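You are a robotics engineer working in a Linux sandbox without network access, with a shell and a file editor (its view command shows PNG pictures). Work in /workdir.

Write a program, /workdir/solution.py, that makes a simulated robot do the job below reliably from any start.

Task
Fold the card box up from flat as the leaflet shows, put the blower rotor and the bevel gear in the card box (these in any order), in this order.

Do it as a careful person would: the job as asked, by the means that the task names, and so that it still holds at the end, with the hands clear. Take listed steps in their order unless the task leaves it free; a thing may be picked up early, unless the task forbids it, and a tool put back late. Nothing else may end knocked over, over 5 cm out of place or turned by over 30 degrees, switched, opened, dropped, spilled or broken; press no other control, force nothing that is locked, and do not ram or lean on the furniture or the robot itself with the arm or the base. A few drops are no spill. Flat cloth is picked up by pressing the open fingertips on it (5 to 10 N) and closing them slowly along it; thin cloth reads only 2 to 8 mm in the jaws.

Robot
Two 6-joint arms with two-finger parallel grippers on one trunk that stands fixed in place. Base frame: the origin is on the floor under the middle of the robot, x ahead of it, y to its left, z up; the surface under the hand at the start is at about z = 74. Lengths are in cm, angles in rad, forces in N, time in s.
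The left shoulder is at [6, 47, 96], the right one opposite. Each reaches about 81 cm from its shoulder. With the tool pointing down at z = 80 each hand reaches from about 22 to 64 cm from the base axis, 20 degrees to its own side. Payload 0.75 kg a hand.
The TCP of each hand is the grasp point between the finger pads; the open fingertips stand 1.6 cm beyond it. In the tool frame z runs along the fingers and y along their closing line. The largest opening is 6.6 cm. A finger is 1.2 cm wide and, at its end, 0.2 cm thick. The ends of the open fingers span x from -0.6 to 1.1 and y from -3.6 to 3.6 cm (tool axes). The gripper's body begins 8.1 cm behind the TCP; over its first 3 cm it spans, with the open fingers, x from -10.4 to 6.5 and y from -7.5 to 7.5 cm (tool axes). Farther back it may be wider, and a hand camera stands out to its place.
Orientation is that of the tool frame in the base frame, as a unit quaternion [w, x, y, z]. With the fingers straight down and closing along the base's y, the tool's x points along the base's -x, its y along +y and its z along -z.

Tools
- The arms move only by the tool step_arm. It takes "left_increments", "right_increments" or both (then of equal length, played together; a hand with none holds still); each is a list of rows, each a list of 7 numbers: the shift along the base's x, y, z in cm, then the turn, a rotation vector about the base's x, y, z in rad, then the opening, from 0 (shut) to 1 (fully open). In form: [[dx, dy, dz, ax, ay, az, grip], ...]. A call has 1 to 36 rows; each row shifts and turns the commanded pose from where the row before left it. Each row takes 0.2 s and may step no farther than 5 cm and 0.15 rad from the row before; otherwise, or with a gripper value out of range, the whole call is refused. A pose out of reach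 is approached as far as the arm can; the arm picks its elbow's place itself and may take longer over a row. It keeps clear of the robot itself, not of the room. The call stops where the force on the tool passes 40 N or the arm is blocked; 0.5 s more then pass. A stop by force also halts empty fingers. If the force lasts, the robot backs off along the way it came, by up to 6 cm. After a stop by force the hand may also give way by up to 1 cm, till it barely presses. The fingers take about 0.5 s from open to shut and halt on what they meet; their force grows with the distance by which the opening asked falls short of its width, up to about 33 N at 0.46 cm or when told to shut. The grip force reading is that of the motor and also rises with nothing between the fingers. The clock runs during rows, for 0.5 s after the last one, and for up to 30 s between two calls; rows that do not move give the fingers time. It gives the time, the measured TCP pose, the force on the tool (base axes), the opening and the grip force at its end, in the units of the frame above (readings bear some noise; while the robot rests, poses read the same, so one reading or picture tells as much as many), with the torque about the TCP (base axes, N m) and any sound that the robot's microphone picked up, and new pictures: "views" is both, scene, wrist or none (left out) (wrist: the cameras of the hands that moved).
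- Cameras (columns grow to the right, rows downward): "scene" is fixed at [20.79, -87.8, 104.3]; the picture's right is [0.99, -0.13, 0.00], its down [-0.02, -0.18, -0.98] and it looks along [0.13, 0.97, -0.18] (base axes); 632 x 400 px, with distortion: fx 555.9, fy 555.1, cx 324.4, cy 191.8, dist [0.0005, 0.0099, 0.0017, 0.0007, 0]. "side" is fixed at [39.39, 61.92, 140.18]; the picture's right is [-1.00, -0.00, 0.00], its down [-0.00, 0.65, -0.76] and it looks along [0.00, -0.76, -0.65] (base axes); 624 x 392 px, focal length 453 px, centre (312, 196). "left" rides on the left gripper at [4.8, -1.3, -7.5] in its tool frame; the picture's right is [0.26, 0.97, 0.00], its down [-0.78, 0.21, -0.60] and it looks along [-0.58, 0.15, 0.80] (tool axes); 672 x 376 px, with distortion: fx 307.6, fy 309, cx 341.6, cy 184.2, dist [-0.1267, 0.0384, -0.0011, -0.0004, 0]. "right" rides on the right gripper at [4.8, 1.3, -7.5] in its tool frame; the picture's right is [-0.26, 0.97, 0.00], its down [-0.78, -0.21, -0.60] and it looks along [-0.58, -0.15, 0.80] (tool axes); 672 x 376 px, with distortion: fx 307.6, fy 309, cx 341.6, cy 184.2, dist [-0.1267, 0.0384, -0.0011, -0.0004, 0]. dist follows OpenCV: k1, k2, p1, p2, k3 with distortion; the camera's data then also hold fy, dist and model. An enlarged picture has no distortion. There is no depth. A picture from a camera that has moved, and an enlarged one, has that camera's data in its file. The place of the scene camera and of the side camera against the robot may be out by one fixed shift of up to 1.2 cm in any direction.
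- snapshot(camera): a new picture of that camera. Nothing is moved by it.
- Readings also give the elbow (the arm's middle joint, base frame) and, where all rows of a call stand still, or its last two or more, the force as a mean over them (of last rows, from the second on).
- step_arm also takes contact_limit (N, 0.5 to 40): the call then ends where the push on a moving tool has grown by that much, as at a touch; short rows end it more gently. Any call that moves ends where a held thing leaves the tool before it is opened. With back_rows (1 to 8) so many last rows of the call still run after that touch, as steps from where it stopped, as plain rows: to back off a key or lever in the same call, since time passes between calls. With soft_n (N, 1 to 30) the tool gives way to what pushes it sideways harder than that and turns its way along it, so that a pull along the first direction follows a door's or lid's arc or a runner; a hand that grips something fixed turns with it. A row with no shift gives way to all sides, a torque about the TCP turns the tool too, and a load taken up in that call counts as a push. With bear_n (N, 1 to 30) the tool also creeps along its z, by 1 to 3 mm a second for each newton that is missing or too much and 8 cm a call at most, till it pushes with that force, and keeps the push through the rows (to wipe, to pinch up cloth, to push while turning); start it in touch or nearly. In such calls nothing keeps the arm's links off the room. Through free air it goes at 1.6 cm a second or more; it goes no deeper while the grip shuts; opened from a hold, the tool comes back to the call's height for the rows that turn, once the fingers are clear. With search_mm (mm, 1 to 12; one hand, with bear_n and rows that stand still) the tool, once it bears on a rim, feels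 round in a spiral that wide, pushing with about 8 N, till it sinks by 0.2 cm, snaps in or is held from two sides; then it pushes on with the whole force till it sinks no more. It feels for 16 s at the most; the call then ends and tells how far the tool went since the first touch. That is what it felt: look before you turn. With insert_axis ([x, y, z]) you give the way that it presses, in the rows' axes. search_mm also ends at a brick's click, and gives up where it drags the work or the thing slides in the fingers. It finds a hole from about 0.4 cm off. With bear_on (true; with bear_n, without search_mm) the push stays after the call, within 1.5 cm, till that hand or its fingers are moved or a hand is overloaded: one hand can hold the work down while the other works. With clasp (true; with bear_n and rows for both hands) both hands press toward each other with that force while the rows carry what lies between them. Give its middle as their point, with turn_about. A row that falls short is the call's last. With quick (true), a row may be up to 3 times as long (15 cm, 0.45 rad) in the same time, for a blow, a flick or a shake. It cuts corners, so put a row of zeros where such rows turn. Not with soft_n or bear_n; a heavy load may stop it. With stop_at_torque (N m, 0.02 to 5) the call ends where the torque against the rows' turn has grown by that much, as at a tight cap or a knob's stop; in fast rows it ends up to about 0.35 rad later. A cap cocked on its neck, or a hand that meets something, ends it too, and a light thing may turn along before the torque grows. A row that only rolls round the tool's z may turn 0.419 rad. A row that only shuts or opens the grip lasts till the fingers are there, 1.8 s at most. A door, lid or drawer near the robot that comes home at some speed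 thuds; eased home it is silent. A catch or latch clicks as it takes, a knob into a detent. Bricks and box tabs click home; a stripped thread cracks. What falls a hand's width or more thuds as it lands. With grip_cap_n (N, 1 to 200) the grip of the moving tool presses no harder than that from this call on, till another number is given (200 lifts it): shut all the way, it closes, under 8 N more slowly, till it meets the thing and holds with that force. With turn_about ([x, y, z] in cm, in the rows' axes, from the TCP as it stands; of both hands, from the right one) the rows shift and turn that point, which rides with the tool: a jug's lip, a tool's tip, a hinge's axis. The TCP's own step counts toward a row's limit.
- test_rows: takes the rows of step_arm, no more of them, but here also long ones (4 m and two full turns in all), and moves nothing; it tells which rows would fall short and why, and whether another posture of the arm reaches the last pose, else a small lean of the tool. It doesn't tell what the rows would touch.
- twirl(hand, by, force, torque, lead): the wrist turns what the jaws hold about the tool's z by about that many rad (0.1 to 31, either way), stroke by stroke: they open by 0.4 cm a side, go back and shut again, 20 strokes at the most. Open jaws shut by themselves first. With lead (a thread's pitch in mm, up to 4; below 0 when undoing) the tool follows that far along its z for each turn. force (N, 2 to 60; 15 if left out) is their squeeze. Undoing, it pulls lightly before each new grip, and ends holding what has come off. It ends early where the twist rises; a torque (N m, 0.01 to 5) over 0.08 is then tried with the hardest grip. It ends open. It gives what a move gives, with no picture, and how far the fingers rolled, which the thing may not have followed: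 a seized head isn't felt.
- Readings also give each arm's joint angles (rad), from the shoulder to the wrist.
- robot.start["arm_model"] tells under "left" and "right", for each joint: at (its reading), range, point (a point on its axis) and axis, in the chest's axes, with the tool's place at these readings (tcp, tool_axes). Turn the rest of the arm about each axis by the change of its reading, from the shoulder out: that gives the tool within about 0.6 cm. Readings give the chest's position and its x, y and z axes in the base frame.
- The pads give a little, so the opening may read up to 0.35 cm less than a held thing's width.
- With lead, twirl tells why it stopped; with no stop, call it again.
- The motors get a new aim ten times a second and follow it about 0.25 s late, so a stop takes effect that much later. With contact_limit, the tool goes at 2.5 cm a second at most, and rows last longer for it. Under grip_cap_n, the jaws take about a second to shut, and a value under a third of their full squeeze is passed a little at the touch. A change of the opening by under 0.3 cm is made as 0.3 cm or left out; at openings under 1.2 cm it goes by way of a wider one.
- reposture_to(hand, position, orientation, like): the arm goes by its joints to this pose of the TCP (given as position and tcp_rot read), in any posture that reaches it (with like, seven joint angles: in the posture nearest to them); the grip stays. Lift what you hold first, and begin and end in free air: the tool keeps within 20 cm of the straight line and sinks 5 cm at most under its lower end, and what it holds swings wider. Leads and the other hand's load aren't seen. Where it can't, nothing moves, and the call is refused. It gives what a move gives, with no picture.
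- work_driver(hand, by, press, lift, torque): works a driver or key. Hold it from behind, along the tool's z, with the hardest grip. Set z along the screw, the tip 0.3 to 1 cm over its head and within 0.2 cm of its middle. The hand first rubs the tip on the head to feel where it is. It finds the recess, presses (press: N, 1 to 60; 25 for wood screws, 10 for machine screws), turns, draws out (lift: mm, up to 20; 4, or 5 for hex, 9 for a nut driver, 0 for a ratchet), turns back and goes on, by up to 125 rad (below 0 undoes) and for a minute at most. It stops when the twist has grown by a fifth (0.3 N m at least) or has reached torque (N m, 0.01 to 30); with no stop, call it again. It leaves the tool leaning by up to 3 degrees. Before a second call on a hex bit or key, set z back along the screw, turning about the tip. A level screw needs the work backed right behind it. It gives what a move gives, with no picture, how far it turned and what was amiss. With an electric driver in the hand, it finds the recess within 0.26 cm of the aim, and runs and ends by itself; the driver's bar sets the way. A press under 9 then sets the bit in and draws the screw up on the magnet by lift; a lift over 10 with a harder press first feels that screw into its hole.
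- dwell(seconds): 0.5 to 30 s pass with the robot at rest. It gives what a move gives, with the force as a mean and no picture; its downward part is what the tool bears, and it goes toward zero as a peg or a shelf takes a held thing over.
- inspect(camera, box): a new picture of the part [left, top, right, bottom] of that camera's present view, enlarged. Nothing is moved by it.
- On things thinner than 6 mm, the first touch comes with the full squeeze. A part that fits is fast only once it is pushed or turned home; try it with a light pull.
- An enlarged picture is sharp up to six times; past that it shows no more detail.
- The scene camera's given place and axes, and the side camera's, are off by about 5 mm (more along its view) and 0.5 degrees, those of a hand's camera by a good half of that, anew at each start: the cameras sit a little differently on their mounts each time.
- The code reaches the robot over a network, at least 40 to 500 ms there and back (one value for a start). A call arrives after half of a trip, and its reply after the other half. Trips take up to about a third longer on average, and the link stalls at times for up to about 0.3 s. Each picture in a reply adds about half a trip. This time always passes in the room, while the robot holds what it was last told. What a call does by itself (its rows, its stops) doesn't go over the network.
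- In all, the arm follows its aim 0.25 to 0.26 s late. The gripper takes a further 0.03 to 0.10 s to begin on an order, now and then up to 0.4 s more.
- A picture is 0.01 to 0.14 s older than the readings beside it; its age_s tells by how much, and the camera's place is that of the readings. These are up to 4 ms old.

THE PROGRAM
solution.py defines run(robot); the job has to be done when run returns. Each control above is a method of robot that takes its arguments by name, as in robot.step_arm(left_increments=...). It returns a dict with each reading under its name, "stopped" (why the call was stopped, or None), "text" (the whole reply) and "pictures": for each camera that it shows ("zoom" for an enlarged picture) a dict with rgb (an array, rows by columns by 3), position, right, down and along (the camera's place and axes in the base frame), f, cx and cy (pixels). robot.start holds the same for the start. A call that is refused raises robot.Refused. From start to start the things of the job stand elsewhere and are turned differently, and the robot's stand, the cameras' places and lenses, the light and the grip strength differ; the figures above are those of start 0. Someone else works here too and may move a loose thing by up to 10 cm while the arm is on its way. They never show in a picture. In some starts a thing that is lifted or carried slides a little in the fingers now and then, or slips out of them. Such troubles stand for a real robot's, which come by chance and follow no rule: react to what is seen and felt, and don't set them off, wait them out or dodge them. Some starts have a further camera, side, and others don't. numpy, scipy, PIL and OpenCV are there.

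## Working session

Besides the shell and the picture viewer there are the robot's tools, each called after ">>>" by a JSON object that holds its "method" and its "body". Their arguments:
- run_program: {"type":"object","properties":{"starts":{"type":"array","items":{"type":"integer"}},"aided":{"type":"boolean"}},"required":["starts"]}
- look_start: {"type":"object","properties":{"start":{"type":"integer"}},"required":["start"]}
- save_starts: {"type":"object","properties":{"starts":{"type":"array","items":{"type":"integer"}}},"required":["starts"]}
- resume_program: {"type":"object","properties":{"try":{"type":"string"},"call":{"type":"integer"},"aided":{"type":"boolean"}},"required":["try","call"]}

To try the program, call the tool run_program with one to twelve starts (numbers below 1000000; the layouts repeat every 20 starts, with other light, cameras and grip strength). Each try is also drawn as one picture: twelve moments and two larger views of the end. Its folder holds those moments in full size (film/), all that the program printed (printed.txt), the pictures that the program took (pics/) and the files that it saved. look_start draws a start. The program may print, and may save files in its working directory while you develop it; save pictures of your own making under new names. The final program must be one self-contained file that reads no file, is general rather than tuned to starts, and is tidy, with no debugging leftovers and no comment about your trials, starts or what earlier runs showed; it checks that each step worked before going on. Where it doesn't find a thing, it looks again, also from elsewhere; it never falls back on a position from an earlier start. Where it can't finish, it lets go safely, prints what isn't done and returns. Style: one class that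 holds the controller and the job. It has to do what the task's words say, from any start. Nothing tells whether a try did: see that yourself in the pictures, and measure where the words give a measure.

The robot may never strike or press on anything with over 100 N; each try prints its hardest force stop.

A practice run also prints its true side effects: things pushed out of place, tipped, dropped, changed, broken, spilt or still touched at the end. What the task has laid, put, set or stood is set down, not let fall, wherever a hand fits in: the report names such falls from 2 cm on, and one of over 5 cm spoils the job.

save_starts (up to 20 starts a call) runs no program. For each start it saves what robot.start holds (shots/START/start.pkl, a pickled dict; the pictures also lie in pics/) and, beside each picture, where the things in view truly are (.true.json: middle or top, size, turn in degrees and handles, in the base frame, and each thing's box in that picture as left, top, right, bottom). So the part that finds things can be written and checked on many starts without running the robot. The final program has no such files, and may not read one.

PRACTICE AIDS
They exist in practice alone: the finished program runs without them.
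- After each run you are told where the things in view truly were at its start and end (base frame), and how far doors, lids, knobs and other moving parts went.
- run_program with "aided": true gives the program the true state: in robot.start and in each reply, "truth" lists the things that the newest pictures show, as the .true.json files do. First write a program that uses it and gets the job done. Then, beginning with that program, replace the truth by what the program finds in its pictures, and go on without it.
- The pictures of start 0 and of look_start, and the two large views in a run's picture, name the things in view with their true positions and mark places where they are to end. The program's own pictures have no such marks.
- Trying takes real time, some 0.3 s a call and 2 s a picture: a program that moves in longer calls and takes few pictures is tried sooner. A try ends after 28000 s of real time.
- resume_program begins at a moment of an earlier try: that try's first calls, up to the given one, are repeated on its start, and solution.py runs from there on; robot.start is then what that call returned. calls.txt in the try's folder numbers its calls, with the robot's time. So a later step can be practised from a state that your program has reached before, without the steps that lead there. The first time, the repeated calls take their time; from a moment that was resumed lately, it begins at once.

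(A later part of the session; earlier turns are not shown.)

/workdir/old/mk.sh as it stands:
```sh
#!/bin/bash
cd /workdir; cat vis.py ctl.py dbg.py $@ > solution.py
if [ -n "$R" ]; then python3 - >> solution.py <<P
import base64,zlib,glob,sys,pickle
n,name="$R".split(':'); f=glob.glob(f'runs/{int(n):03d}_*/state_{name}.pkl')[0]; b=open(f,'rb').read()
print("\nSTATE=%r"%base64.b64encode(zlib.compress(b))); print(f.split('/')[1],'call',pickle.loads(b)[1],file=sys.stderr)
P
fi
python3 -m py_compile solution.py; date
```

```bash
cd /workdir; sed -n 640,930p p3.py
```

```text
        self.carry(holder, self.station())
        held = self.target(holder)[0]

        def at(point):
            return self.by_finger(point + 3 * EX, self.tool(*choice), end * EY), self.tool(*choice), 1

        def carrying(rise, roll):
            slope = max(rise + roll, 55)
            return self.on_flap(end, rise, roll, 23.77) - 2 * np.array([0, end * cos(slope), sin(slope)])

        def bend(states, newtons, shift=0.0):
            way, back, grip = [], [], self.target(holder)[0]
            for k, state in enumerate(states, 1):
                self.box[1] += shift / len(states)
                push = newtons * self.frame() @ unit(carrying(*np.add(state, 1)) - carrying(*state))
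                way.append((*at(carrying(*state)), push))
                back.append((grip + shift * k / len(states) * EY, None, None, -7 * EZ - 0.8 * push * [1, 1, 0]))
            self.move(speed=1.5, rebase=False, **{hand: way, holder: back})
            self.miss(hand)  #D

        self.view_end(*flap_view(end, self.angles[outer(end):][:3]))
        edge = self.on_panel(outer(end) + 2, [0, 23.77 * end, 0], {})
        lift = max(5 - edge[2], 0)
        outside, under = (edge + [0, y * end, lift - 2.8] for y in (1.7, -1.6))
        self.travel(hand, *at(outside + [0, -3 * end, 7]), 10)
        self.look(hand, (0.7, 1, 1))
        self.go(hand, *at(outside + [0, 0.5 * end, 6]))
        self.fold = flap_view(end, CREASED, (18, 3, 0), FLAT)
        self.go(holder, held + lift * EZ, push=NO_PUSH, speed=1.5)
        self.show(holder, 'lifted')  #D
        self.go(hand, *at(outside), speed=2)
        self.go(hand, *at(under), speed=1)
        self.miss(hand)  #D
        steps = np.linspace(0, 1, 9)[1:]
        self.move(rebase=False, **{hand: [(*at(under + t * (carrying(30, 0) - under)), 1.5 * t * EZ) for t in steps],
                                   holder: [(held + lift * (1 - t) * EZ, None, None, -7 * t * EZ) for t in steps]})
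        self.miss(hand)  #D
        bend(((38, 4), (48, 8)), 2.5)
        guesses = [(self.box, flap(end, *guess)) for guess in ((50, 8, 7), FLAT)]
        if self.match(self.hand_view(hand), guesses, (0.7, 0.7, 2), flap(end, 6, 5, 5)).angles[outer(end)] < 25:
            if self.tries["crease_flap", end] % 2 == 0:
                self.tucked -= {ear(side, end) for side in WALLS}  # an ear that stands out keeps the flap down
            raise RuntimeError("the flap has not come up")
        bend(((58, 13), (68, 20)), 2.5, self.station(raised=True)[1] - self.box[1])
        bend(((78, 30), (85, 43), (88, 58), (88, 72)), 2.5)
        self.keep(5)
        bend(((78, 62), (64, 50), (50, 38), (42, 28)), 0)
        self.go(hand, self.world([0, 17 * end, 15]))
        self.judge()

    def roll_flap(self, end):
        """Bring an end flap over the ears and down inside them, and lock its tabs."""
        hand, holder = hand_at(end), hand_at(-end)
        self.pinch_wall(holder, WALLS[self.tries["roll_flap", end] % 2 == 0])  # the ear of a sagging wall keeps the tabs out
        self.carry(holder, self.station())
        self.view_end(*flap_view(end, self.angles[outer(end):][:3]))
        choice = self.first_reachable(hand, [[0, 8 * end, 7], [0, 9 * end, 0]], [(0, 0, lean * end) for lean in (3, 6)])
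        self.travel(hand, self.world([0, 13 * end, 14.5]), self.tool(*choice), 1, 15)
        self.look(hand, (0.7, 1, 1))
        self.fold = flap_view(end, ROLLED, HALF_ROLLED, CREASED)
        if self.angles[outer(end)] < 75:
            self.clicks[end] = 0
            self.turn_in(end, self.tool(*choice))
        else:
            self.go(hand, self.world([0, 10.2 * end, 8]), None, 0.7)
        self.pinch_tabs(end, self.tool(*choice))
        if self.clicks[end] >= 2:
            self.fold = flap_view(end, ROLLED)
        self.judge()
        if self.angles[outer(end)] < 75:
            return
        self.fold = flap_view(end, ROLLED, HALF_ROLLED)
        self.press_top(end)
        if self.clicks[end] or self.tries["roll_flap", end] > 3:
            self.locked.add(end)
            self.angles, self.fold = self.changed({**flap(end, *ROLLED), ear(1, end): 90, ear(-1, end): 90}), None

    def turn_in(self, end, axes):
        """Push a flap's last panel over and down with the inner finger. One that has sprung back is first raised by the outer finger."""
        hand, (rise, *roll) = hand_at(end), self.angles[outer(end):][:3]

        def at(point, opening=OPEN):
            return self.by_finger(point, axes, -end * EY, opening), axes, opening / OPEN

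        def face(rise, roll):
            return self.on_flap(end, rise, roll, 22.0)

        def pushing(rise, roll):
            opening = OPEN if roll < 105 else np.interp(roll, (105, 170), (12.5, 11.3)) - face(rise, roll)[1] * end
            return (*at(face(rise, roll), min(opening, OPEN)), 4 * self.frame() @ unit(face(rise, roll + 1) - face(rise, roll)))

        def backing(y, share=0.0):
            leaning, opening = self.tool(0, 0, (35 - 30 * share) * end), OPEN - 2.5 * share
            return self.by_finger([0, y * end, 3.8], leaning, end * EY, opening), leaning, opening / OPEN

        if sum(roll) < 70:
            edge = self.on_panel(outer(end) + 2, [0, 23.77 * end, HALF_CARD], {})
            outside = np.array([0, (max(edge[1] * end, 14) + 1.8) * end, edge[2] - 1.6])
            self.travel(hand, *at(outside), 14.5)
            parts = [[pushing(*state) for state in states] for states in
                     (((55, 50), (63, 64), (70, 78), (78, 88)), ((83, 96), (86, 104), (87, 114), (87, 124), (87, 134)))]
        else:
            self.travel(hand, *backing(12.8 + 6.3 * cos(rise)), 14.5)
            parts = [[(*backing(11.7), -3 * end * self.frame() @ EY)], [backing(11.7, share) for share in np.linspace(0.2, 1, 5)]]
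        for part in parts + [[pushing(88, roll) for roll in (144, 154, 164)]]:
            self.move(speed=1.0, rebase=False, **{hand: part})
            self.miss(hand)  #D

    def pinch_tabs(self, end, axes):
        """Pinch an end wall low down till it is shut, then drag its inner side down so that the tabs drop into their slots."""
        hand, drags = hand_at(end), 0
        for x in (0, -3, 3, 0, -2, 2):
            self.go(hand, self.world([x, 10.3 * end, 1.4]), axes, 3.6 / OPEN, NO_PUSH, speed=1.5, grip_cap_n=200)
            self.move(rebase=False, **{hand: [(None, None, 0), (), (), ()]})
            self.show(hand, 'shut')  #D
            self.anchor(hand)
            middle = self.pose(hand)[0]
            if self.opening(hand) < 1.25:
                self.move(rebase=False, grip_cap_n=10, **{hand: [(), (None, None, None, -10 * EZ), (middle - 0.4 * EZ,), ()]})
                self.show(hand, 'down')  #D
                self.anchor(hand)
                drags += 1
            self.move(**{hand: [(None, None, None, -2 * EZ), (), (None, None, 3.6 / OPEN), (), (), (middle, None, None, NO_PUSH)]})
            if self.clicks[end] >= 2 or drags == 3:
                break
        self.move(grip_cap_n=200, **{hand: [(None, None, 0.7), (self.world([0, 10.3 * end, 11]),)]})

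    def press_top(self, end):
        """Press on top of an end wall, and harder for as long as its tabs have not clicked."""
        hand, top = hand_at(end), np.array([0, 10.35 * end, 6.7])
        axes = self.tool(*self.first_reachable(hand, [top - EZ, top + 4 * EZ], [(yaw * end, 0, lean * end) for yaw in (90, 75, 60) for lean in (4, 8)]))
        self.go(hand, self.world(top + 2.5 * EZ), axes, 0)
        self.settle(hand, self.world(top + 0.8 * EZ), axes)
        self.bear(16, hand)
        self.show(hand, 'top')  #D
        while self.clicks[end] < 2 and self.force(hand)[2] < 28 and self.push[hand][2] > -30:
            self.go(hand, push=self.push[hand] - 4 * EZ, rebase=False)
            self.anchor(hand, EZ)
            self.show(hand, 'top')  #D
        self.move(**{hand: [(None, None, None, NO_PUSH), (self.world(top + 6 * EZ), None, 1)]})

    # ---- The parts ----

    def part_tool(self, name):
        """Tool axes for taking a part and for setting it down; they differ by a turn about the vertical only."""
        spot = [*PLACES[name], 0]
        _, _, lean = self.first_reachable("right", [spot, spot + 10 * EZ], [(-90, 0, -lean) for lean in range(15, 29, 4)])
        place = self.local(self.parts[name]) * [1, 1, 0]
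        swings = (0, 30, 60, 90) if self.parts[name][0] > NEAREST + 3 else (90, 70)
        return self.tool(*self.first_reachable("right", [place, place + 9 * EZ], [(-90, 0, lean, swing) for swing in swings])), lean

    def pick_part(self, name):
        self.withdraw("left", 22)
        axes, self.lean = self.part_tool(name)
        for height in (14, 7, 7):
            aim = self.parts[name] + 1.5 * EZ - (height - 1.5) / -axes[2, 2] * axes[:, 2]
            self.travel("right", aim, axes, 1, 0 if np.linalg.norm(self.pose("right")[0] - aim) < 9 else 14)
            score, place = find_part(self.hand_view("right"), name)
            log(' part', name, score, place, self.T.get(name, {}).get('centre')); self.save_view()  #D
            if score < 0.6:
                raise RuntimeError(f"the {name} is not where it was")
            moved, self.parts[name] = np.linalg.norm(place - self.parts[name]), place
            if height < 10 and moved < 1.2:
                break
        self.go("right", place + 4 * EZ, axes, 6.1 / OPEN)
        self.settle("right", place + 3.6 * EZ, axes)
        self.go("right", place + 0.1 * EZ, speed=1.2)
        touch = self.pose("right")[0]
        self.show('right', 'touch %s' % (touch - place))  #D
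        if touch[2] > TABLE + 1.25:
            raise RuntimeError(f"a finger has landed on something beside the {name}")
        self.go("right", np.r_[place[:2], touch[2] + 0.2])
        self.carried = name
        self.move(grip_cap_n=20, right=[(None, None, 0), (), (), (), (), ()])
        self.show('right', 'gripped %s' % (self.pose('right')[0] - place))  #D
        self.foot = self.pose("right")[0][2] - TABLE
        self.go("right", place + 4 * EZ, speed=1.5)
        self.zoom('side', place, 10)  #D
        if self.opening("right") < 2.5:
            raise RuntimeError(f"the {name} was not caught")

    def place_part(self, name):
        x, y = PLACES[name]
        self.travel("right", self.world([0, -11, 13]), self.tool(-90, 0, self.lean), None, 12)
        self.look("right", (1, 1, 3))
        axes = self.tool(-90, 0, self.lean)
        self.go("right", self.world([x, y, 10]), axes)
        self.go("right", self.world([x, y, self.foot + 1]), speed=1.5)
        if self.opening("right") < 2.5:
            raise RuntimeError(f"the {name} has slipped out")
        self.go("right", self.world([x, y, self.foot - 0.4]), speed=0.5)
        self.show('right', 'set')  #D
        self.carried = None
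        self.move(grip_cap_n=200, right=[(None, None, (self.opening("right") + 1.1) / OPEN), (), ()])
        self.move(speed=2, right=[(self.world([x, y, 10]),), (self.world([x, y - 2, 13]), None, 1)])
        score, place = find_part(self.hand_view("right"), name)
        log(' part', name, score, place, self.T.get(name, {}).get('centre')); self.save_view()  #D
        if score < 0.5 or (abs(self.local(place)[:2]) > [5, 8.5]).any():
            raise RuntimeError(f"the {name} is not in the box")
        self.packed.add(name)

    # ---- The whole job ----

    def placing(self, x, slack=1.0):
        """The step that brings the box to this x, if it is not there."""
        off = abs(self.box - self.station(x)) / slack
        if self.angles[wall(1)] < 62:
            return (self.slide_blank,) if (off > [2.5, 2.5, 10]).any() else None
        return (self.straighten, x) if (off > [1.7, 2.5, 9]).any() else None

    def next_step(self):
        """The first step that is not done yet, as a method and its arguments."""
        if self.fold:
            return self.placing(NEAR, 2) or (self.judge,)
        for side in WALLS:
            angle = self.angles[wall(side)]
            if angle < UPRIGHT and max(self.angles[ear(side, end)] for end in (-1, 1)) < 30:
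                return self.placing(NEAR if side > 0 else FAR) or (self.open_wall if angle < 10 else self.raise_wall, side)
        for side, end in EARS:
            if self.angles[ear(side, end)] < 62 or ear(side, end) not in self.tucked:
                return (self.pressable(end) and self.placing(FAR)) or (self.fold_ear, side, end)
        for end in (-1, 1):
            if end not in self.locked:
                flat = self.angles[outer(end):][:3].sum() < 50
                method = self.square_walls if not self.squared else self.crease_flap if flat else self.roll_flap
                return (end > 0 and self.placing(NEAR, 2)) or (method, end)
        for name in PARTS:
            if name not in self.packed:
                return self.placing(NEAR, 2) or (self.place_part if self.carried == name else self.pick_part, name)
        return None

    def work(self):
        """Do step after step. Returns why the job could not be finished, or None."""
        trouble = "a step would not work"
        while True:
            step = self.next_step() if self.seen else (self.survey,)
            if step is None:
                return None
            name = step[0].__name__, *step[1:]
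            self.tries[name] += 1
            if self.tries[name] > {"survey": 24, "straighten": 10}.get(name[0], 6):
                return trouble
            self.mark(step)  #D
            try:
                step[0](*step[1:])
                self.refusals *= name[0] in ("survey", "straighten", "slide_blank")
            except (RuntimeError, self.robot.Refused) as error:
                self.failed(error)  #D
                trouble, self.seen = str(error), False

    def finish(self, trouble):
        """Set down what is still held, take the hands away and say how far the job got."""
        for _ in range(3):
            try:
                if self.carried and self.opening("right") > 2.5:
                    self.travel("right", self.parts[self.carried] + self.foot * EZ, self.pose("right")[1], None)
                self.carried = None
                self.clear_hands()
                self.move(**{hand: [(np.array([30, 26 * own_side(hand), TABLE + 24]), DOWN, 1)] for hand in HANDS})
                break
            except (RuntimeError, self.robot.Refused):
                continue
        left = ["the box is not fully folded"] * (len(self.locked) < 2)
        left += [f"the {name} is not in the box" for name in PARTS if name not in self.packed]
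        print(f"Not done: {'; '.join(left)} ({trouble})." if left else "The box is folded and both parts are in it.")


def run(robot):
    job = BoxJob(robot)
    job.finish(job.work())
```

```bash
cd /workdir; cat p1.py p2.py; cat mk.sh; ls
```

```text
"""Fold a card box up from its flat blank, then put the blower rotor and the bevel gear in it.

The hands' cameras are matched against a model of the blank, which gives the box's pose, the angle of every
crease and the hands' own errors. The next step is always chosen from what was last seen.
Lengths are in cm, forces in N and angles in degrees.
"""
import collections
import copy
import itertools
import math
from types import SimpleNamespace

import cv2
import numpy as np
from scipy.ndimage import map_coordinates
from scipy.spatial.transform import Rotation

TABLE, TABLE_EDGE = 74.0, 25.0
HALF_CARD = 0.15
TIP = np.array([0.37, 0.0, 1.6])
OPEN = 6.6
HANDS = ("left", "right")
EX, EY, EZ = np.eye(3)


def sin(degrees):
    return math.sin(math.radians(degrees))


def cos(degrees):
    return math.cos(math.radians(degrees))


def turn(axis, degrees):
    return Rotation.from_rotvec(np.multiply(axis, math.radians(degrees))).as_matrix()


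def rotvec(matrix):
    return Rotation.from_matrix(matrix).as_rotvec()


def from_rotvec(vector):
    return Rotation.from_rotvec(vector).as_matrix()


def from_quaternion(q):
    return Rotation.from_quat([q[1], q[2], q[3], q[0]]).as_matrix()


def unit(v):
    v = np.asarray(v, float)
    return v / np.maximum(np.linalg.norm(v, axis=-1, keepdims=True), 1e-9)


# ---- The blank. Its frame: x across, y along, z up from the table. ----

def wall(side):
    return 1 + (side > 0)


def ear(side, end):
    return 3 + 2 * (side > 0) + (end > 0)


def outer(end):
    return 7 + 3 * (end > 0)


def build_panels():
    """Each panel: parent, hinge point, hinge axis, convex outline, which edges are cut."""
    panels = [None] * 13

    def add(index, parent, pivot, axis, outline, cut, sx=1, sy=1):
        points = np.array([(x * sx, y * sy, HALF_CARD) for x, y in outline])
        panels[index] = (parent, np.array([*pivot, HALF_CARD]), np.array(axis, float), points, cut)

    add(0, -1, (0, 0), EZ, [(-6.65, -10.8), (6.65, -10.8), (6.65, 10.8), (-6.65, 10.8)], ())
    for s in (-1, 1):
        add(wall(s), 0, (6.65 * s, 0), -s * EY, [(6.65, -10.5), (12.9, -10.5), (12.9, 10.5), (6.65, 10.5)], (1,), s)
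        for e in (-1, 1):
            outline = [(6.95, 10.5), (12.72, 10.5), (12.45, 14.2), (11.15, 16.63), (7.3, 16.63), (6.95, 16.3)]
            add(ear(s, e), wall(s), (0, 10.5 * e), e * EX, outline, (1, 2, 3, 4, 5), s, e)
        strips = ((10.8, 17.1, 6.73, 6.73), (17.1, 17.8, 6.33, 6.3), (17.8, 23.77, 6.3, 6.02))
        for k, (near, far, w0, w1) in enumerate(strips):
            add(outer(s) + k, outer(s) + k - 1 if k else 0, (0, near * s), s * EX,
                [(-w0, near), (w0, near), (w1, far), (-w1, far)], (1, 2, 3) if k == 2 else (1, 3), 1, s)
    return panels


PANELS = build_panels()
SLOTS = [np.array([3.47 * s, 10.155 * e]) for s in (-1, 1) for e in (-1, 1)]
SLOT_HALF = np.array([1.39, 0.225])


def build_outline():
    """Bounding planes of every panel, and points spread along all their edges."""
    planes, rim = [], []
    for index, (_, _, _, points, cut) in enumerate(PANELS):
        rows = [(*EZ, 2 * HALF_CARD, 1), (*-EZ, 0, 1)]
        for k, (a, b) in enumerate(zip(points, np.roll(points, -1, 0))):
            along = unit(b - a)
            out = np.cross(along, EZ)
            out *= np.sign(out @ (a - points.mean(0)))
            bulge = 0 if k in cut else 0.1
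            rows.append((*out, out @ a + bulge, 2 if k in cut else 1))
            count = int(np.linalg.norm(b - a) / 0.55)
            for t in (np.arange(count) + 0.5) / max(count, 1):
                p = a + (b - a) * t + bulge * out
                if not (abs(p[1]) > 23.7 and 1.9 < abs(p[0]) < 5):
                    rim += [(index, *(p + face * HALF_CARD * EZ), *along) for face in (-1, 1)]
        planes.append(np.array(rows))
    for slot in SLOTS:
        for s in (-1, 1):
            rim += [(0, slot[0] + x, slot[1] + s * SLOT_HALF[1], 2 * HALF_CARD, *EX) for x in (-0.9, -0.3, 0.3, 0.9)]
            rim.append((0, slot[0] + s * SLOT_HALF[0], slot[1], 2 * HALF_CARD, *EY))
    rim = np.array(rim)
    return planes, rim[:, 0].astype(int), rim[:, 1:4], rim[:, 4:]


PLANES, RIM_PANEL, RIM_POINT, RIM_ALONG = build_outline()
CARRIES = np.eye(13, dtype=bool)
for _child in range(1, 13):
    CARRIES[:, _child] |= CARRIES[:, PANELS[_child][0]]


def place_panels(box, angles):
    """Rotation and shift of each panel for a box pose (x, y, heading) and hinge angles, in degrees."""
    rotations, shifts = [turn(EZ, box[2])], [np.array([box[0], box[1], TABLE])]
    for (parent, pivot, axis, _, _), angle in zip(PANELS[1:], angles[1:]):
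        r = turn(axis, angle)
        shifts.append(shifts[parent] + rotations[parent] @ (pivot - r @ pivot))
        rotations.append(rotations[parent] @ r)
    return np.array(rotations), np.array(shifts)


def cast(placed, eye, rays):
    """What each ray meets first (0 nothing, 1 a card face, 2 a cut edge), how far along it, and on which panel."""
    label, depth, panel = np.zeros(len(rays), int), np.full(len(rays), np.inf), np.full(len(rays), -1)
    for index, (r, t, planes) in enumerate(zip(*placed, PLANES)):
        start, way = (eye - t) @ r, rays @ r
        slope = way @ planes[:, :3].T
        reach = (planes[:, 3] - planes[:, :3] @ start) / np.where(abs(slope) < 1e-9, 1e-9, slope)
        entries = np.where(slope < 0, reach, -np.inf)
        enter, leave = entries.max(1), np.where(slope >= 0, reach, np.inf).min(1)
        hit = (enter < leave) & (enter > 0) & (enter < depth)
        if index == 0:
            spot = (start + way * np.where(hit, enter, 0)[:, None])[:, :2]
            hit &= ~(abs(abs(spot) - SLOTS[-1]) < SLOT_HALF).all(1)
        label[hit], depth[hit], panel[hit] = planes[entries.argmax(1), 4][hit], enter[hit], index
    return label, depth, panel


# ---- Pictures ----

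RADII = (40, 30, 20, 14, 10, 6, 4, 3)
PARTS = {"blower rotor": ((2.2, 0), (2.2, 2.6)), "bevel gear": ((2.05, 0), (2.05, 0.8), (0.8, 2.4))}  # radius, height
PART_FOOT = 0.35
CLEAR_DEPTH = 50  # beyond this x, a card-coloured patch may be a picture on the leaflet


def make_view(picture, white=(1, 1, 1)):
    """An undistorted picture in neutral colours, with its camera."""
    K = np.array([[picture["f"], 0, picture["cx"]], [0, picture.get("fy", picture["f"]), picture["cy"]], [0, 0, 1.0]])
    rgb = np.ascontiguousarray(picture["rgb"], np.uint8)
    if picture.get("dist") is not None:
        rgb = cv2.undistort(rgb, K, np.array(picture["dist"], float))
    u, _, vt = np.linalg.svd(np.c_[picture["right"], picture["down"], picture["along"]])
    view = SimpleNamespace(K=K, eye=np.array(picture["position"], float), axes=u @ vt, valid=np.zeros(rgb.shape[:2], np.uint8))
    view.valid[2:-2, 2:-2] = 1
    sort_colours(view, cv2.GaussianBlur(rgb.astype(np.float32), (0, 0), 0.7) / np.float32(white))
    return view


def sort_colours(view, rgb):
    red, green, blue = rgb.transpose(2, 0, 1)
    view.rgb, view.light = rgb, rgb.mean(2)
    view.warm, tint = np.maximum(red - blue, 0), (red - blue) / (red + blue + 12)
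    view.tint = tint - np.maximum(0.225 - view.light / 500, 0)  # a shadow on the table takes on some of the card's colour
    orange = (red - green > 0.6 * (red - blue)) & (red - green > 0.18 * red + 4)
    view.parts = dict(zip(PARTS, (orange, (blue - red > 0.25 * blue + 4) & (blue - green > 0.15 * blue + 2))))
    view.teal = (green - red > 0.2 * green + 4) & (blue < 1.15 * green)
    view.card = (view.tint > 0.115) & (red > 42) & (green > 0.62 * red) & (green < 0.97 * red) & ~orange
    view.bare = (abs(tint) < 0.085) & (view.light > 50)


def table_colour(view):
    """The colour cast of the grey table in front of the robot."""
    v, u = np.nonzero(view.valid)
    rgb, ground = view.rgb[v, u], on_level(view, np.c_[u, v], 0)
    grey = (rgb.min(1) > 0.77 * rgb.max(1)) & (rgb.min(1) > 45) & (abs(ground[:, :2] - [34, 0]) < [18, 50]).all(1)
    colour = np.median(rgb[grey], 0) if grey.sum() > 500 else np.ones(3)
    return colour / colour.mean()


def project(view, points):
    q = (points - view.eye) @ view.axes @ view.K.T
    return q[..., :2] / np.maximum(q[..., 2:], 1e-3)


def rays(view, pixels):
    return np.concatenate([pixels, np.ones_like(pixels[..., :1])], -1) @ (view.axes @ np.linalg.inv(view.K)).T


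def on_level(view, pixels, height):
    """Where the rays through these pixels are at this height over the table."""
    way = rays(view, pixels)
    return view.eye + way * ((TABLE + height - view.eye[2]) / np.minimum(way[..., 2:], -1e-3))


def usable(view, pixels):
    u, v = np.round(np.clip(pixels, -1, 1e4)).astype(int).T
    height, width = view.valid.shape
    return view.valid[np.clip(v, 0, height - 1), np.clip(u, 0, width - 1)].T > 0


def sample(image, points):
    return map_coordinates(image, [points[..., 1], points[..., 0]], order=1, mode="nearest")


def shift_view(view, offset, rotation):
    """Move a camera, and turn it about its hand's fingertips."""
    r = from_rotvec(rotation)
    view.eye, view.axes = view.pivot + offset + r @ (view.eye - view.pivot), r @ view.axes
    view.pivot, view.offset, view.twist = view.pivot + offset, view.offset + offset, r @ view.twist


def mount_view(view, tips, rotation, eye, axes, opening):
    """Put the camera on a hand at this pose, and blank out that hand's fingers."""
    view.eye, view.axes = eye, axes
    for s in (-1, 1):
        corners = [(x, s * (opening / 2 + y), z) for x, y, z in
                   ((-0.2, 0, 1.65), (0.95, 0, 1.65), (0.95, 0.2, 1.65), (-2.2, 0.2, -4.5), (2.25, 0.2, -4.5),
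                    (2.25, 2.75, -4.5), (1.6, 1.5, -1.4), (0, 4.5, -4.5), (-2.4, 0.2, -7), (1.5, 0.2, -7), (1, 5, -7))]
        hull = cv2.convexHull(np.int32(np.clip(project(view, np.array(corners)), -5000, 5000)))
        cv2.fillConvexPoly(view.valid, hull, 0)
        cv2.polylines(view.valid, [hull], True, 0, 5)
    view.pivot, view.eye, view.axes = tips, tips + rotation @ (eye - TIP), rotation @ axes


def finger_edges(opening):
    edges = []
    for s in (-1, 1):
        y = s * opening / 2
        edges += [((-0.12, y, 1.6), (0.86, y, 1.6)), ((-0.12, y, 1.6), (-1.27, y + 0.28 * s, -1.9)),
                  ((0.86, y + 0.08 * s, 1.6), (1.49, y + 1.31 * s, -1.4))]
    return np.array(edges)


def find_mount(view, eye, axes, opening):
    """The hand camera's true place in the tool frame, from where the fingertips show."""
    light = cv2.GaussianBlur(np.minimum(view.rgb.max(2), 110), (0, 0), 0.7)
    grid = np.array(list(itertools.product(range(-6, 7), repeat=3)))
    for step in (0.12, 0.025):
        eyes = eye + grid * step
        q = (finger_edges(opening) - eyes[:, None, None]) @ axes @ view.K.T
        q = q[..., :2] / q[..., 2:]
        a, b = q[:, :, 0], q[:, :, 1]
        normal = unit((b - a)[..., ::-1] * [1, -1])
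        middle = q.reshape(len(eyes), 2, 6, 2).mean(2).repeat(3, 1)
        normal = 1.2 * (normal * np.sign((((a + b) / 2 - middle) * normal).sum(-1, keepdims=True)))[:, :, None]
        points = a[:, :, None] + (b - a)[:, :, None] * np.linspace(0.1, 0.9, 8)[:, None]
        eye = eyes[(sample(light, points + normal) - sample(light, points - normal)).mean((1, 2)).argmax()]
    return eye


def match_edges(view, placed, radius):
    """Pair the model's visible card borders with borders in the picture, up to `radius` pixels away."""
    r, t = placed[0][RIM_PANEL], placed[1][RIM_PANEL]
    points = np.einsum("nij,nj->ni", r, RIM_POINT) + t
    pixels = project(view, points)
    along = unit(project(view, points + 0.05 * np.einsum("nij,nj->ni", r, RIM_ALONG)) - pixels)
    keep = np.flatnonzero(usable(view, pixels) & ((points - view.eye) @ view.axes[:, 2] > 3))
    points, pixels, along = points[keep], pixels[keep], along[keep]
    normal = along[:, ::-1] * [1, -1]
    seen = cast(placed, view.eye, points - view.eye)[1] > 1 - 0.25 / np.linalg.norm(points - view.eye, axis=1)
    labels = np.array([cast(placed, view.eye, rays(view, pixels + d * normal))[0] for d in (-4, -2, -1.1, -0.4, 0.4, 1.1, 2, 4)])
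    forward, backward = (((row[1:4] == 1).all(0) & (row[4:6] != 1).all(0)) | ((row[:4] == 2).all(0) & (row[4:] == 0).all(0))
                         for row in (labels, labels[::-1]))
    normal[backward] *= -1
    outline = cast(placed, view.eye, rays(view, pixels + np.clip(radius / 2, 3, 10) * normal))[0] == 0
    chosen = seen & (forward | backward) & (outline | (radius <= 6))
    keep, points, pixels, along, normal, outline = (a[chosen] for a in (keep, points, pixels, along, normal, outline))
    steps = np.arange(-radius - 3, radius + 3.1, 0.5)
    line = pixels[:, None] + normal[:, None] * steps[:, None]
    warm, tint = (sum(sample(image, line + k * along[:, None]) for k in (-2, 0, 2)) / 3 for image in (view.warm, view.tint))
    inside, beyond = (warm[:, 2:-10] + warm[:, 4:-8]) / 2, (warm[:, 8:-4] + warm[:, 9:-3]) / 2
    clear = usable(view, line)
    strength = (inside - beyond) / (inside + beyond + 15) * (tint[:, 2:-10] > 0.11) * clear[:, :-12] * clear[:, 12:]
    steps = steps[6:-6]
    slope = (warm[:, 5:-7] - warm[:, 7:-5]) / (inside + beyond + 15)
    score = np.where(strength > 0.12, np.minimum(strength, 0.3) + slope, 0) * np.exp(-0.5 * (steps / radius) ** 2)
    score *= 1 + outline[:, None] * (tint[:, 12:] < 0.1)
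    best = score.argmax(1)
    found = score[np.arange(len(best)), best] > 0
    global NEXP; NEXP = len(found)  #D
    return RIM_PANEL[keep][found], points[found], normal[found], steps[best][found]


def fit_box(view, box, angles, box_sd, angle_sd, hand_sd):
    """Refine the box's pose, its creases' angles and the pose error of the hand that took this view."""
    view, box, angles = copy.copy(view), np.array(box, float), np.array(angles, float)
    sd = np.concatenate([box_sd, angle_sd[1:], hand_sd]).astype(float)
    moved = np.zeros(len(sd))
    for radius in RADII:
        placed = place_panels(box, angles)
        panel, points, normal, error = match_edges(view, placed, radius)
        pixels = project(view, points)
        pull = np.stack([((project(view, points + 0.01 * e) - pixels) * normal).sum(1) / 0.01 for e in np.eye(3)], 1)
        jacobian = np.zeros((len(points), len(sd)))
        jacobian[:, :2] = pull[:, :2]
        for j, (_, pivot, axis, _, _) in enumerate(PANELS):
            lever = points - (placed[0][j] @ pivot + placed[1][j])
            jacobian[:, 2 + j] = np.cross(lever, pull) @ (placed[0][j] @ axis) * CARRIES[j, panel] * math.radians(1)
        jacobian[:, 15:] = -np.c_[pull, np.cross(points - view.pivot, pull) * math.radians(1)]
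        jacobian *= sd
        step = np.zeros(len(sd))
        for scale in (radius, radius / 2, radius / 3.5, radius / 3.5):
            weight = 1 / (1 + ((error - jacobian @ step) / scale) ** 2) ** 2 / (3 + radius / 2)
            normal_matrix = jacobian.T @ (jacobian * weight[:, None]) + np.eye(len(sd))
            step = np.linalg.solve(normal_matrix, jacobian.T @ (weight * error) - moved)
        moved += step
        change = step * sd
        box += change[:3]
        angles[1:] += change[3:15]
        shift_view(view, change[15:18], np.radians(change[18:]))
    wrong, uneven = mismatch(view, box, angles)
    edges = int((abs(error - jacobian @ step) < 1.5).sum())
    cost = wrong + uneven / 2 - edges / 2000 + 0.01 * moved[:3] @ moved[:3]
    global MOVED; MOVED = moved, uneven  #D
    return SimpleNamespace(box=box, angles=angles, view=view, wrong=wrong, edges=edges, cost=cost)


def mismatch(view, box, angles):
    """How far the model is from explaining a picture: the share of its area that is off, and that of uneven shading."""
    height, width = view.valid.shape
    v, u = np.mgrid[2:height:4, 2:width:4]
    pixels = np.c_[u.ravel(), v.ravel()]
    ground = on_level(view, pixels, 0)
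    near = (abs((ground[:, :2] - box[:2]) @ turn(EZ, box[2])[:2, :2]) < [16, 28]).all(1)
    near &= (ground[:, 0] > TABLE_EDGE) & (ground[:, 0] < CLEAR_DEPTH)
    label, _, panel = (a.reshape(u.shape) for a in cast(place_panels(box, angles), view.eye, rays(view, pixels)))
    card, bare = (mask[v, u] & (view.valid[v, u] > 0) for mask in (view.card, view.bare))
    patches = cv2.connectedComponents(np.uint8(card & (near.reshape(u.shape) | (label > 0))), connectivity=4)[1]
    card &= np.isin(patches, patches[card & (label > 0)])
    wrong, total = 20 + (card & (label == 0)).sum() + (bare & (label == 1)).sum(), 20 + card.sum()
    global DBG; DBG = (card & (label == 0)).sum() / total, (bare & (label == 1)).sum() / total  #D
    shades = [np.log(view.light[v, u][card & (panel == index)]) for index in range(13)]
    uneven = sum(np.minimum(((shade - np.median(shade)) / 0.4) ** 2, 1).sum() for shade in shades if len(shade) > 5)
    return wrong / total, uneven / total


def align_fits(fits):
    """One view cannot tell the box's heading from the hand's; the line between the places of two views can."""
    tips = np.array([complex(*fit.view.pivot[:2]) for fit in fits])
    seen = (tips - [complex(*fit.box[:2]) for fit in fits]) * np.exp([-1j * math.radians(fit.box[2]) for fit in fits])
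    heading = np.angle((tips[1] - tips[0]) / (seen[1] - seen[0]))
    middle = tips.mean() - seen.mean() * np.exp(1j * heading)
    for fit in fits:
        shift_view(fit.view, np.zeros(3), (heading - math.radians(fit.box[2])) * EZ)
        fit.box = np.array([middle.real, middle.imag, math.degrees(heading)])


def search_box(views, angles):
    """A few box poses, anywhere on the table, that put the most of the model's rim on card-coloured pixels."""
    rotations, shifts = place_panels((0, 0, 0), angles)
    points = np.einsum("nij,nj->ni", rotations[RIM_PANEL], RIM_POINT) + shifts[RIM_PANEL]
    middles = np.array([r @ panel[3].mean(0) + t for r, t, panel in zip(rotations, shifts, PANELS)])
    points = (points + 0.8 * unit(middles[RIM_PANEL] - points))[::7]
    grid = np.array([(x, y, 0) for x in range(14, 56) for y in range(-18, 42)])
    worths = [(view.card - 1.5 * view.bare) * view.valid for view in views]
    found = []
    for heading in range(-72, 73, 4):
        score = np.zeros(len(grid))
        for view, worth in zip(views, worths):
            pixels = project(view, grid[:, None] + points @ turn(EZ, heading).T)
            u, v = np.clip(pixels, 0, np.array(worth.shape[::-1]) - 1).astype(int).T
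            score += worth[v, u].sum(0)
        found.append((score.max(), *grid[score.argmax(), :2], heading))
    poses = []
    for _, *pose in sorted(found, reverse=True):
        if all(abs(pose[2] - better[2]) > 14 for better in poses):
            poses.append(pose)
    return poses[:2]


def middle_of(hull):
    moments = cv2.moments(hull)
    return np.array([moments["m10"], moments["m01"]]) / moments["m00"]


def find_part(view, name):
    """How well the best patch of a part's colour matches its outline (0 to 1), and where the part then stands."""
    rings = np.array([(r * cos(a), r * sin(a), TABLE + PART_FOOT + z) for r, z in PARTS[name] for a in range(0, 360, 15)])
    mask = cv2.morphologyEx(view.parts[name] * view.valid, cv2.MORPH_CLOSE, np.ones((5, 5), np.uint8))
    best = 0.0, None
    for contour in cv2.findContours(mask, cv2.RETR_EXTERNAL, cv2.CHAIN_APPROX_SIMPLE)[0]:
        hull = cv2.convexHull(np.float32(contour))
        if cv2.contourArea(hull) < 120:
            continue
        seen = on_level(view, middle_of(hull), 1.5) * [1, 1, 0]
        if not (10 < seen[0] < 62 and abs(seen[1]) < 62):
            continue
        place = seen
        for _ in range(3):
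            model = cv2.convexHull(np.float32(project(view, rings + place)))
            place = place + seen - on_level(view, middle_of(model), 1.5) * [1, 1, 0]
        shared = cv2.intersectConvexConvex(hull, model)[0]
        left, top, width, height = cv2.boundingRect(contour)
        cloth = view.teal[max(top - 4, 0):top + height + 4, max(left - 4, 0):left + width + 4].mean()
        score = shared / (cv2.contourArea(hull) + cv2.contourArea(model) - shared) - cloth
        if score > best[0]:
            best = score, place + TABLE * EZ
    return best


#!/bin/bash
# [R=run:start:step] [OPT="dict(...)"] mk.sh [extra files]
cd /workdir; cat p1.py p2.py p3.py dbg.py $@ > solution.py
[ -n "$OPT" ] && echo "OPT=$OPT" >> solution.py
if [ -n "$R" ]; then python3 - >> solution.py <<P
import base64,zlib,glob,sys,pickle
n,st,name="$R".split(':'); f=f'runs/{int(n):03d}_start{st}/state_{name}.pkl'; b=open(f,'rb').read()
print("\nSTATE=%r"%base64.b64encode(zlib.compress(b))); print(f.split('/')[1],'call',pickle.loads(b)[1],file=sys.stderr)
P
fi
python3 -m py_compile solution.py; python3 -m pyflakes solution.py 2>/dev/null; date
__pycache__
cal.py
cal2.py
cal3.py
cat.py
ctl.py
dbg.py
draw.py
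e1.py
e2.py
ed.py
fing.py
job.py
kin.py
last.sh
lay.py
lib.py
mk.sh
mont.py
off.py
old
p1.py
p2.py
p2_076.bak
p2_080.bak
p3.py
p3_076.bak
p3_080.bak
p3_083.bak
pics
rect.py
runs
shots
solution.py
start0
steps.sh
sum.sh
t1.py
t10.py
t11.py
t12.py
t13.py
t14.py
t15.py
t16.py
t17.py
t18.py
t19.py
t2.py
t20.py
t21.py
t22.py
t23.py
t24.py
t3.py
t4.py
t5.py
t6.py
t7.py
t8.py
t9.py
v
vis.py
```

View /workdir/runs/087_start27/fit055.jpg

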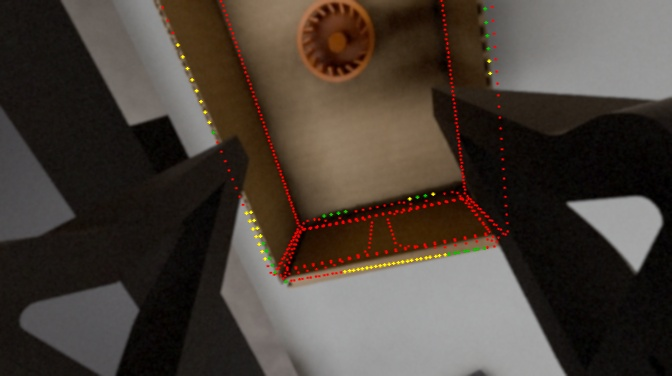

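```bash
cd /workdir; cat dbg.py; cat t12.py; ls runs/087_start27 | tail -30; ls runs/087_start27/pics | tail
```

```text
import pickle, traceback
np.set_printoptions(precision=2,suppress=True,linewidth=200,legacy='1.25')
_log=open('log.txt','w')
def log(*a):
    _log.write(' '.join(('%.2f'%b if isinstance(b,float) else str(b)) for b in a)+'\n'); _log.flush()
NAMES=['card box','front wall','back wall','right front ear','left front ear','right back ear','left back ear','right outer wall','right wall top','right inner wall','left outer wall','left wall top','left inner wall']
SHORT='b F B rf lf rb lb Ro Rt Ri Lo Lt Li'.split()
def angs(a): return ' '.join(f'{n}{v:.0f}' for n,v in zip(SHORT,a) if abs(v)>=.5)
def overlay(view,box,angles):
    im=np.clip(255*(np.maximum(view.rgb[:,:,::-1],0)/255.)**.7,0,255).astype(np.uint8).copy()
    pl=place_panels(box,angles); P=np.einsum("nij,nj->ni",pl[0][RIM_PANEL],RIM_POINT)+pl[1][RIM_PANEL]
    for p in project(view,P[::2]):
        if abs(p).max()<2000: cv2.circle(im,tuple(np.int32(p*8)),5,(0,0,255),-1,cv2.LINE_AA,3)
    panel,points,normal,err=match_edges(view,pl,3)
    for p,e in zip(project(view,points),err): cv2.circle(im,tuple(np.int32(p*8)),9,(0,200,0) if abs(e)<1.5 else (0,255,255),-1,cv2.LINE_AA,3)
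    return im
def pack(v): return dict(K=v.K,eye=v.eye,axes=v.axes,pivot=v.pivot,rgb=np.clip(v.rgb,0,255).round().astype(np.uint8),valid=v.valid)
class Stop(Exception): pass
class Job(BoxJob):
    until=None; maxfail=4; maxrep=3; tmax=1100
    def __init__(s,robot):
        s.T={}; s.n=0; s.k=0; s.heard(robot.start); BoxJob.__init__(s,robot)
    def heard(s,r):
        for t in r.get('truth') or []: s.T[t['name'].replace('card box ','')]=t
        odd=[l for l in r['text'].split('\n') if l and not l.startswith(('taken','time_s','left_','right_','chest','left joints','right joints')) and 'it has an f' not in l and l!=getattr(s,'_st',0)]
        for l in odd:
            if l.startswith('stops so far'): s._st=l
        if odd and r is not getattr(getattr(s,'robot',None),'start',r): log('  #',odd)
    def tbox(s): b=s.T['card box']; return np.array([*b['centre'][:2],b['yaw']+90])
    def tang(s): return np.array([0]+[s.T[n]['now'] if n in s.T else np.nan for n in NAMES[1:]])
    def ang(s): return angs(s.tang())+f" box{s.tbox()} t{s.T['card box']['tilt']}" if 'card box' in s.T else ''
    def show(s,h,tag=''):
        p,R=s.pose(h); z=s.frame().T@R[:,2]
        log('',tag,f"t{s.reading['time_s']:.0f}",h[0],s.local(p).round(1),'F',(s.frame().T@s.force(h)).round(),'op %.1f/%.0f'%(s.opening(h),s.reading[h+'_grasp_force']),'|',s.ang())
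    def tl(s,h):
        b=s.tbox() if 'card box' in s.T else s.box
        return (turn(EZ,b[2]).T@(s.pose(h)[0]-[b[0],b[1],TABLE])).round(1)
    def miss(s,h):
        o=other(h); f=lambda v,n=1:'['+' '.join('%.*f'%(n,x) for x in v)+']'
        log('   m'+f(s.frame().T@(s.pose(h)[0]-s.target(h)[0])),f(s.frame().T@s.force(h),0),f(s.tl(h)),'H'+f(s.frame().T@(s.pose(o)[0]-s.target(o)[0])),f(s.frame().T@s.force(o),0),f(s.tl(o)),s.ang())
    def hand_view(s,h):
        s._v=BoxJob.hand_view(s,h); return s._v
    def save_view(s):
        s.n+=1; pickle.dump(dict(views=[pack(s._v)],T=s.T),open(f'look{s.n:03d}.pkl','wb')); cv2.imwrite(f'fit{s.n:03d}.jpg',overlay(s._v,s.box,s.angles))
    def matched(s,view,box_sd,angle_sd,guesses,fits):
        s.n+=1; T='card box' in s.T; h=view.hand; fit=min(fits,key=lambda f:f.cost)
        pickle.dump(dict(views=[pack(view)],hand=h,angles=s.angles,guesses=guesses,box_sd=box_sd,angle_sd=angle_sd,doubt=s.doubt[h],truth=(s.tbox(),s.tang()) if T else None),open(f'look{s.n:03d}.pkl','wb'))
        w=np.degrees(rotvec(fit.view.twist)).round(1)
        log(f' look{s.n}',h[0],' '.join('%.0f+%.0f/%d'%(1000*f.wrong,1000*(f.cost-f.wrong)+f.edges/2,f.edges) for f in sorted(fits,key=lambda f:f.cost)[:3]),'box',(fit.box-(s.tbox() if T else 0)).round(1),'dz %.2f'%fit.view.offset[2],'w',w,angs(fit.angles))
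        cv2.imwrite(f'fit{s.n:03d}.jpg',overlay(fit.view,fit.box,fit.angles))
    def trail(s,rows):
        s._tr=(getattr(s,'_tr',[])+['    ~'+' '.join(f"{k[0]} n{len(v)} d{np.sum(v,0)[:3].round(1)} max{np.abs(np.array(v)[:,:3]).max():.1f} F{s.force(k[:-11]).round()} push{s.push[k[:-11]].round()} at{s.local(s.pose(k[:-11])[0]).round(1)}" for k,v in rows.items())])[-5:]
    def failed(s,e):
        if 'stopped' in str(e): log('\n'.join(s._tr))
        log('FAILED',repr(e),[f.name+':%d'%f.lineno for f in traceback.extract_tb(e.__traceback__)][1:],s.ang()); s.zoom('side',s.world([0,0,3]),28)
        s.nf=getattr(s,'nf',0)+1
        if s.nf>=s.maxfail: raise Stop()
    def zoom(s,cam,p,r=12):
        if cam not in s.robot.start['pictures']: cam='scene'
        c=s.robot.start['pictures'][cam]
        d=np.array(p)-c['position']; z=d@c['along']; u=c['cx']+c['f']*(d@c['right'])/z; v=c['cy']+c['f']*(d@c['down'])/z
        H,W=c['rgb'].shape[:2]; h=min(c['f']*r/z,H/2-1); w=h*W/H; u=np.clip(u,w,W-w); v=np.clip(v,h,H-h)
        q=s.robot.inspect(camera=cam,box=[int(u-w),int(v-h),int(u+w),int(v+h)]); s.heard(q); s.n+=1
        cv2.imwrite(f'fit{s.n:03d}.jpg',np.clip(255*(q['pictures']['zoom']['rgb'][:,:,::-1]/255.)**.7,0,255).astype(np.uint8)); log(' pic',s.n)
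    def mark(s,step):
        s.k+=1; name=step[0].__name__+' '+' '.join(map(str,step[1:]))
        d={k:v for k,v in s.__dict__.items() if k not in('robot','_v','until','maxfail','maxrep','tmax','nf','rep')}; d['reading']={k:v for k,v in s.reading.items() if k!='pictures'}; d['k']=s.k-1
        pickle.dump((d,s.robot.calls,{k:v for k,v in s.robot.start.items() if k!='pictures'},{c:{k:(v if k!='rgb' else np.zeros(v.shape[:2]+(0,))) for k,v in p.items()} for c,p in s.robot.start['pictures'].items()}),open(f'state_{s.k}.pkl','wb'))
        log(f'STEP {s.k}',name,'call',s.robot.calls,'t%.0f'%s.reading['time_s'],'|',s.ang())
        s.rep=getattr(s,'rep',[])+[name]
        if s.until and name.startswith(s.until) or s.reading['time_s']>s.tmax or (s.rep.count(name)>s.maxrep and name!='survey '): raise Stop()
class Counted:
    def __init__(s,robot): s.r=robot; s.calls=0; s.start=robot.start; s.Refused=robot.Refused
    def __getattr__(s,n):
        def f(**k): s.calls+=1; return getattr(s.r,n)(**k)
        return f
def begin(robot):
    if 'STATE' not in globals(): return Job(robot)
    import base64,zlib
    d,robot.calls,start,pics=pickle.loads(zlib.decompress(base64.b64decode(STATE))); robot.start=dict(start,pictures=pics)
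    x=Job.__new__(Job); x.__dict__.update(d); x.robot=robot; return x
def run_(x):
    t=x.work(); x.finish(t); log('END',t,x.ang(),[x.T.get(n,{}).get('centre') for n in PARTS])
def run(robot):
    try:
        x=begin(Counted(robot)); x.__dict__.update(globals().get('OPT',{})); run_(x)
    except Stop: log('stop')
    except Exception: log(traceback.format_exc()[-900:])
import pickle,json,glob,numpy as np,types,sys
src=''.join(open(f).read() for f in('p1.py','p2.py','p3.py'))
G={'log':lambda *a:None}; exec(src,G); globals().update(G)
np.set_printoptions(precision=1,suppress=True,linewidth=200,legacy='1.25')
def load(n):
    st=pickle.load(open(f'shots/{n}/start.pkl','rb')); T={}
    for f in glob.glob(f'shots/{n}/pics/*.true.json'):
        j=json.load(open(f)); j=j if isinstance(j,list) else j.get('things',j)
        for t in j: T[t['name']]=t
    x=BoxJob(types.SimpleNamespace(start=st)); b=T['card box']; x.box=np.array([*b['centre'][:2],b['yaw']+90]); x.parts={k:np.array(T[k]['centre']) for k in PARTS if k in T}
    if len(x.parts)<2: x.parts=dict(zip(PARTS,np.array([[30,-30,74],[38,-30,74]])))
    return x,T
if __name__=='__main__':
  for n in range(20):
    x,T=load(n); t=T.get('order tray',{})
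    print(n,t.get('centre'),t.get('yaw'),[T.get(k,{}).get('centre') for k in PARTS],[round(x.station(a)[1],1) for a in (29,31,33,35,37,38.5,40)])
  x,T=load(1)
  for side in (1,-1):
    for bx in ((29,31,33,35) if side>0 else (36,37,38.5)):
      for hd in (-10,0,10):
        out=[]
        for lean in (20,28,36,40):
            best=0
            for cy in np.arange(10,30,.5):
                x.box=np.array([bx,cy,hd]); end=-1; index=ear(side,end)
                arc=lambda a:x.on_panel(index,[8.2*side,(10.5+4.6)*end,0],{index:a,wall(side):85})
                ax=x.tool((102-lean)*end,-12*side,lean*end,(lean-12)*end)
                if all(x.reaches('right',x.world(p),ax) for p in (arc(90),arc(136))): best=cy
                elif best: break
            out.append(best)
        print(side,bx,hd,out)
state_12.pkl
state_13.pkl
state_14.pkl
state_15.pkl
state_16.pkl
state_17.pkl
state_18.pkl
state_19.pkl
state_2.pkl
state_20.pkl
state_21.pkl
state_22.pkl
state_23.pkl
state_24.pkl
state_25.pkl
state_26.pkl
state_27.pkl
state_28.pkl
state_29.pkl
state_3.pkl
state_30.pkl
state_31.pkl
state_32.pkl
state_33.pkl
state_4.pkl
state_5.pkl
state_6.pkl
state_7.pkl
state_8.pkl
state_9.pkl
455_left.json
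455_left.png
456_right.json
456_right.png
458_left.json
458_left.png
459_right.json
459_right.png
460_zoom.json
460_zoom.png
```

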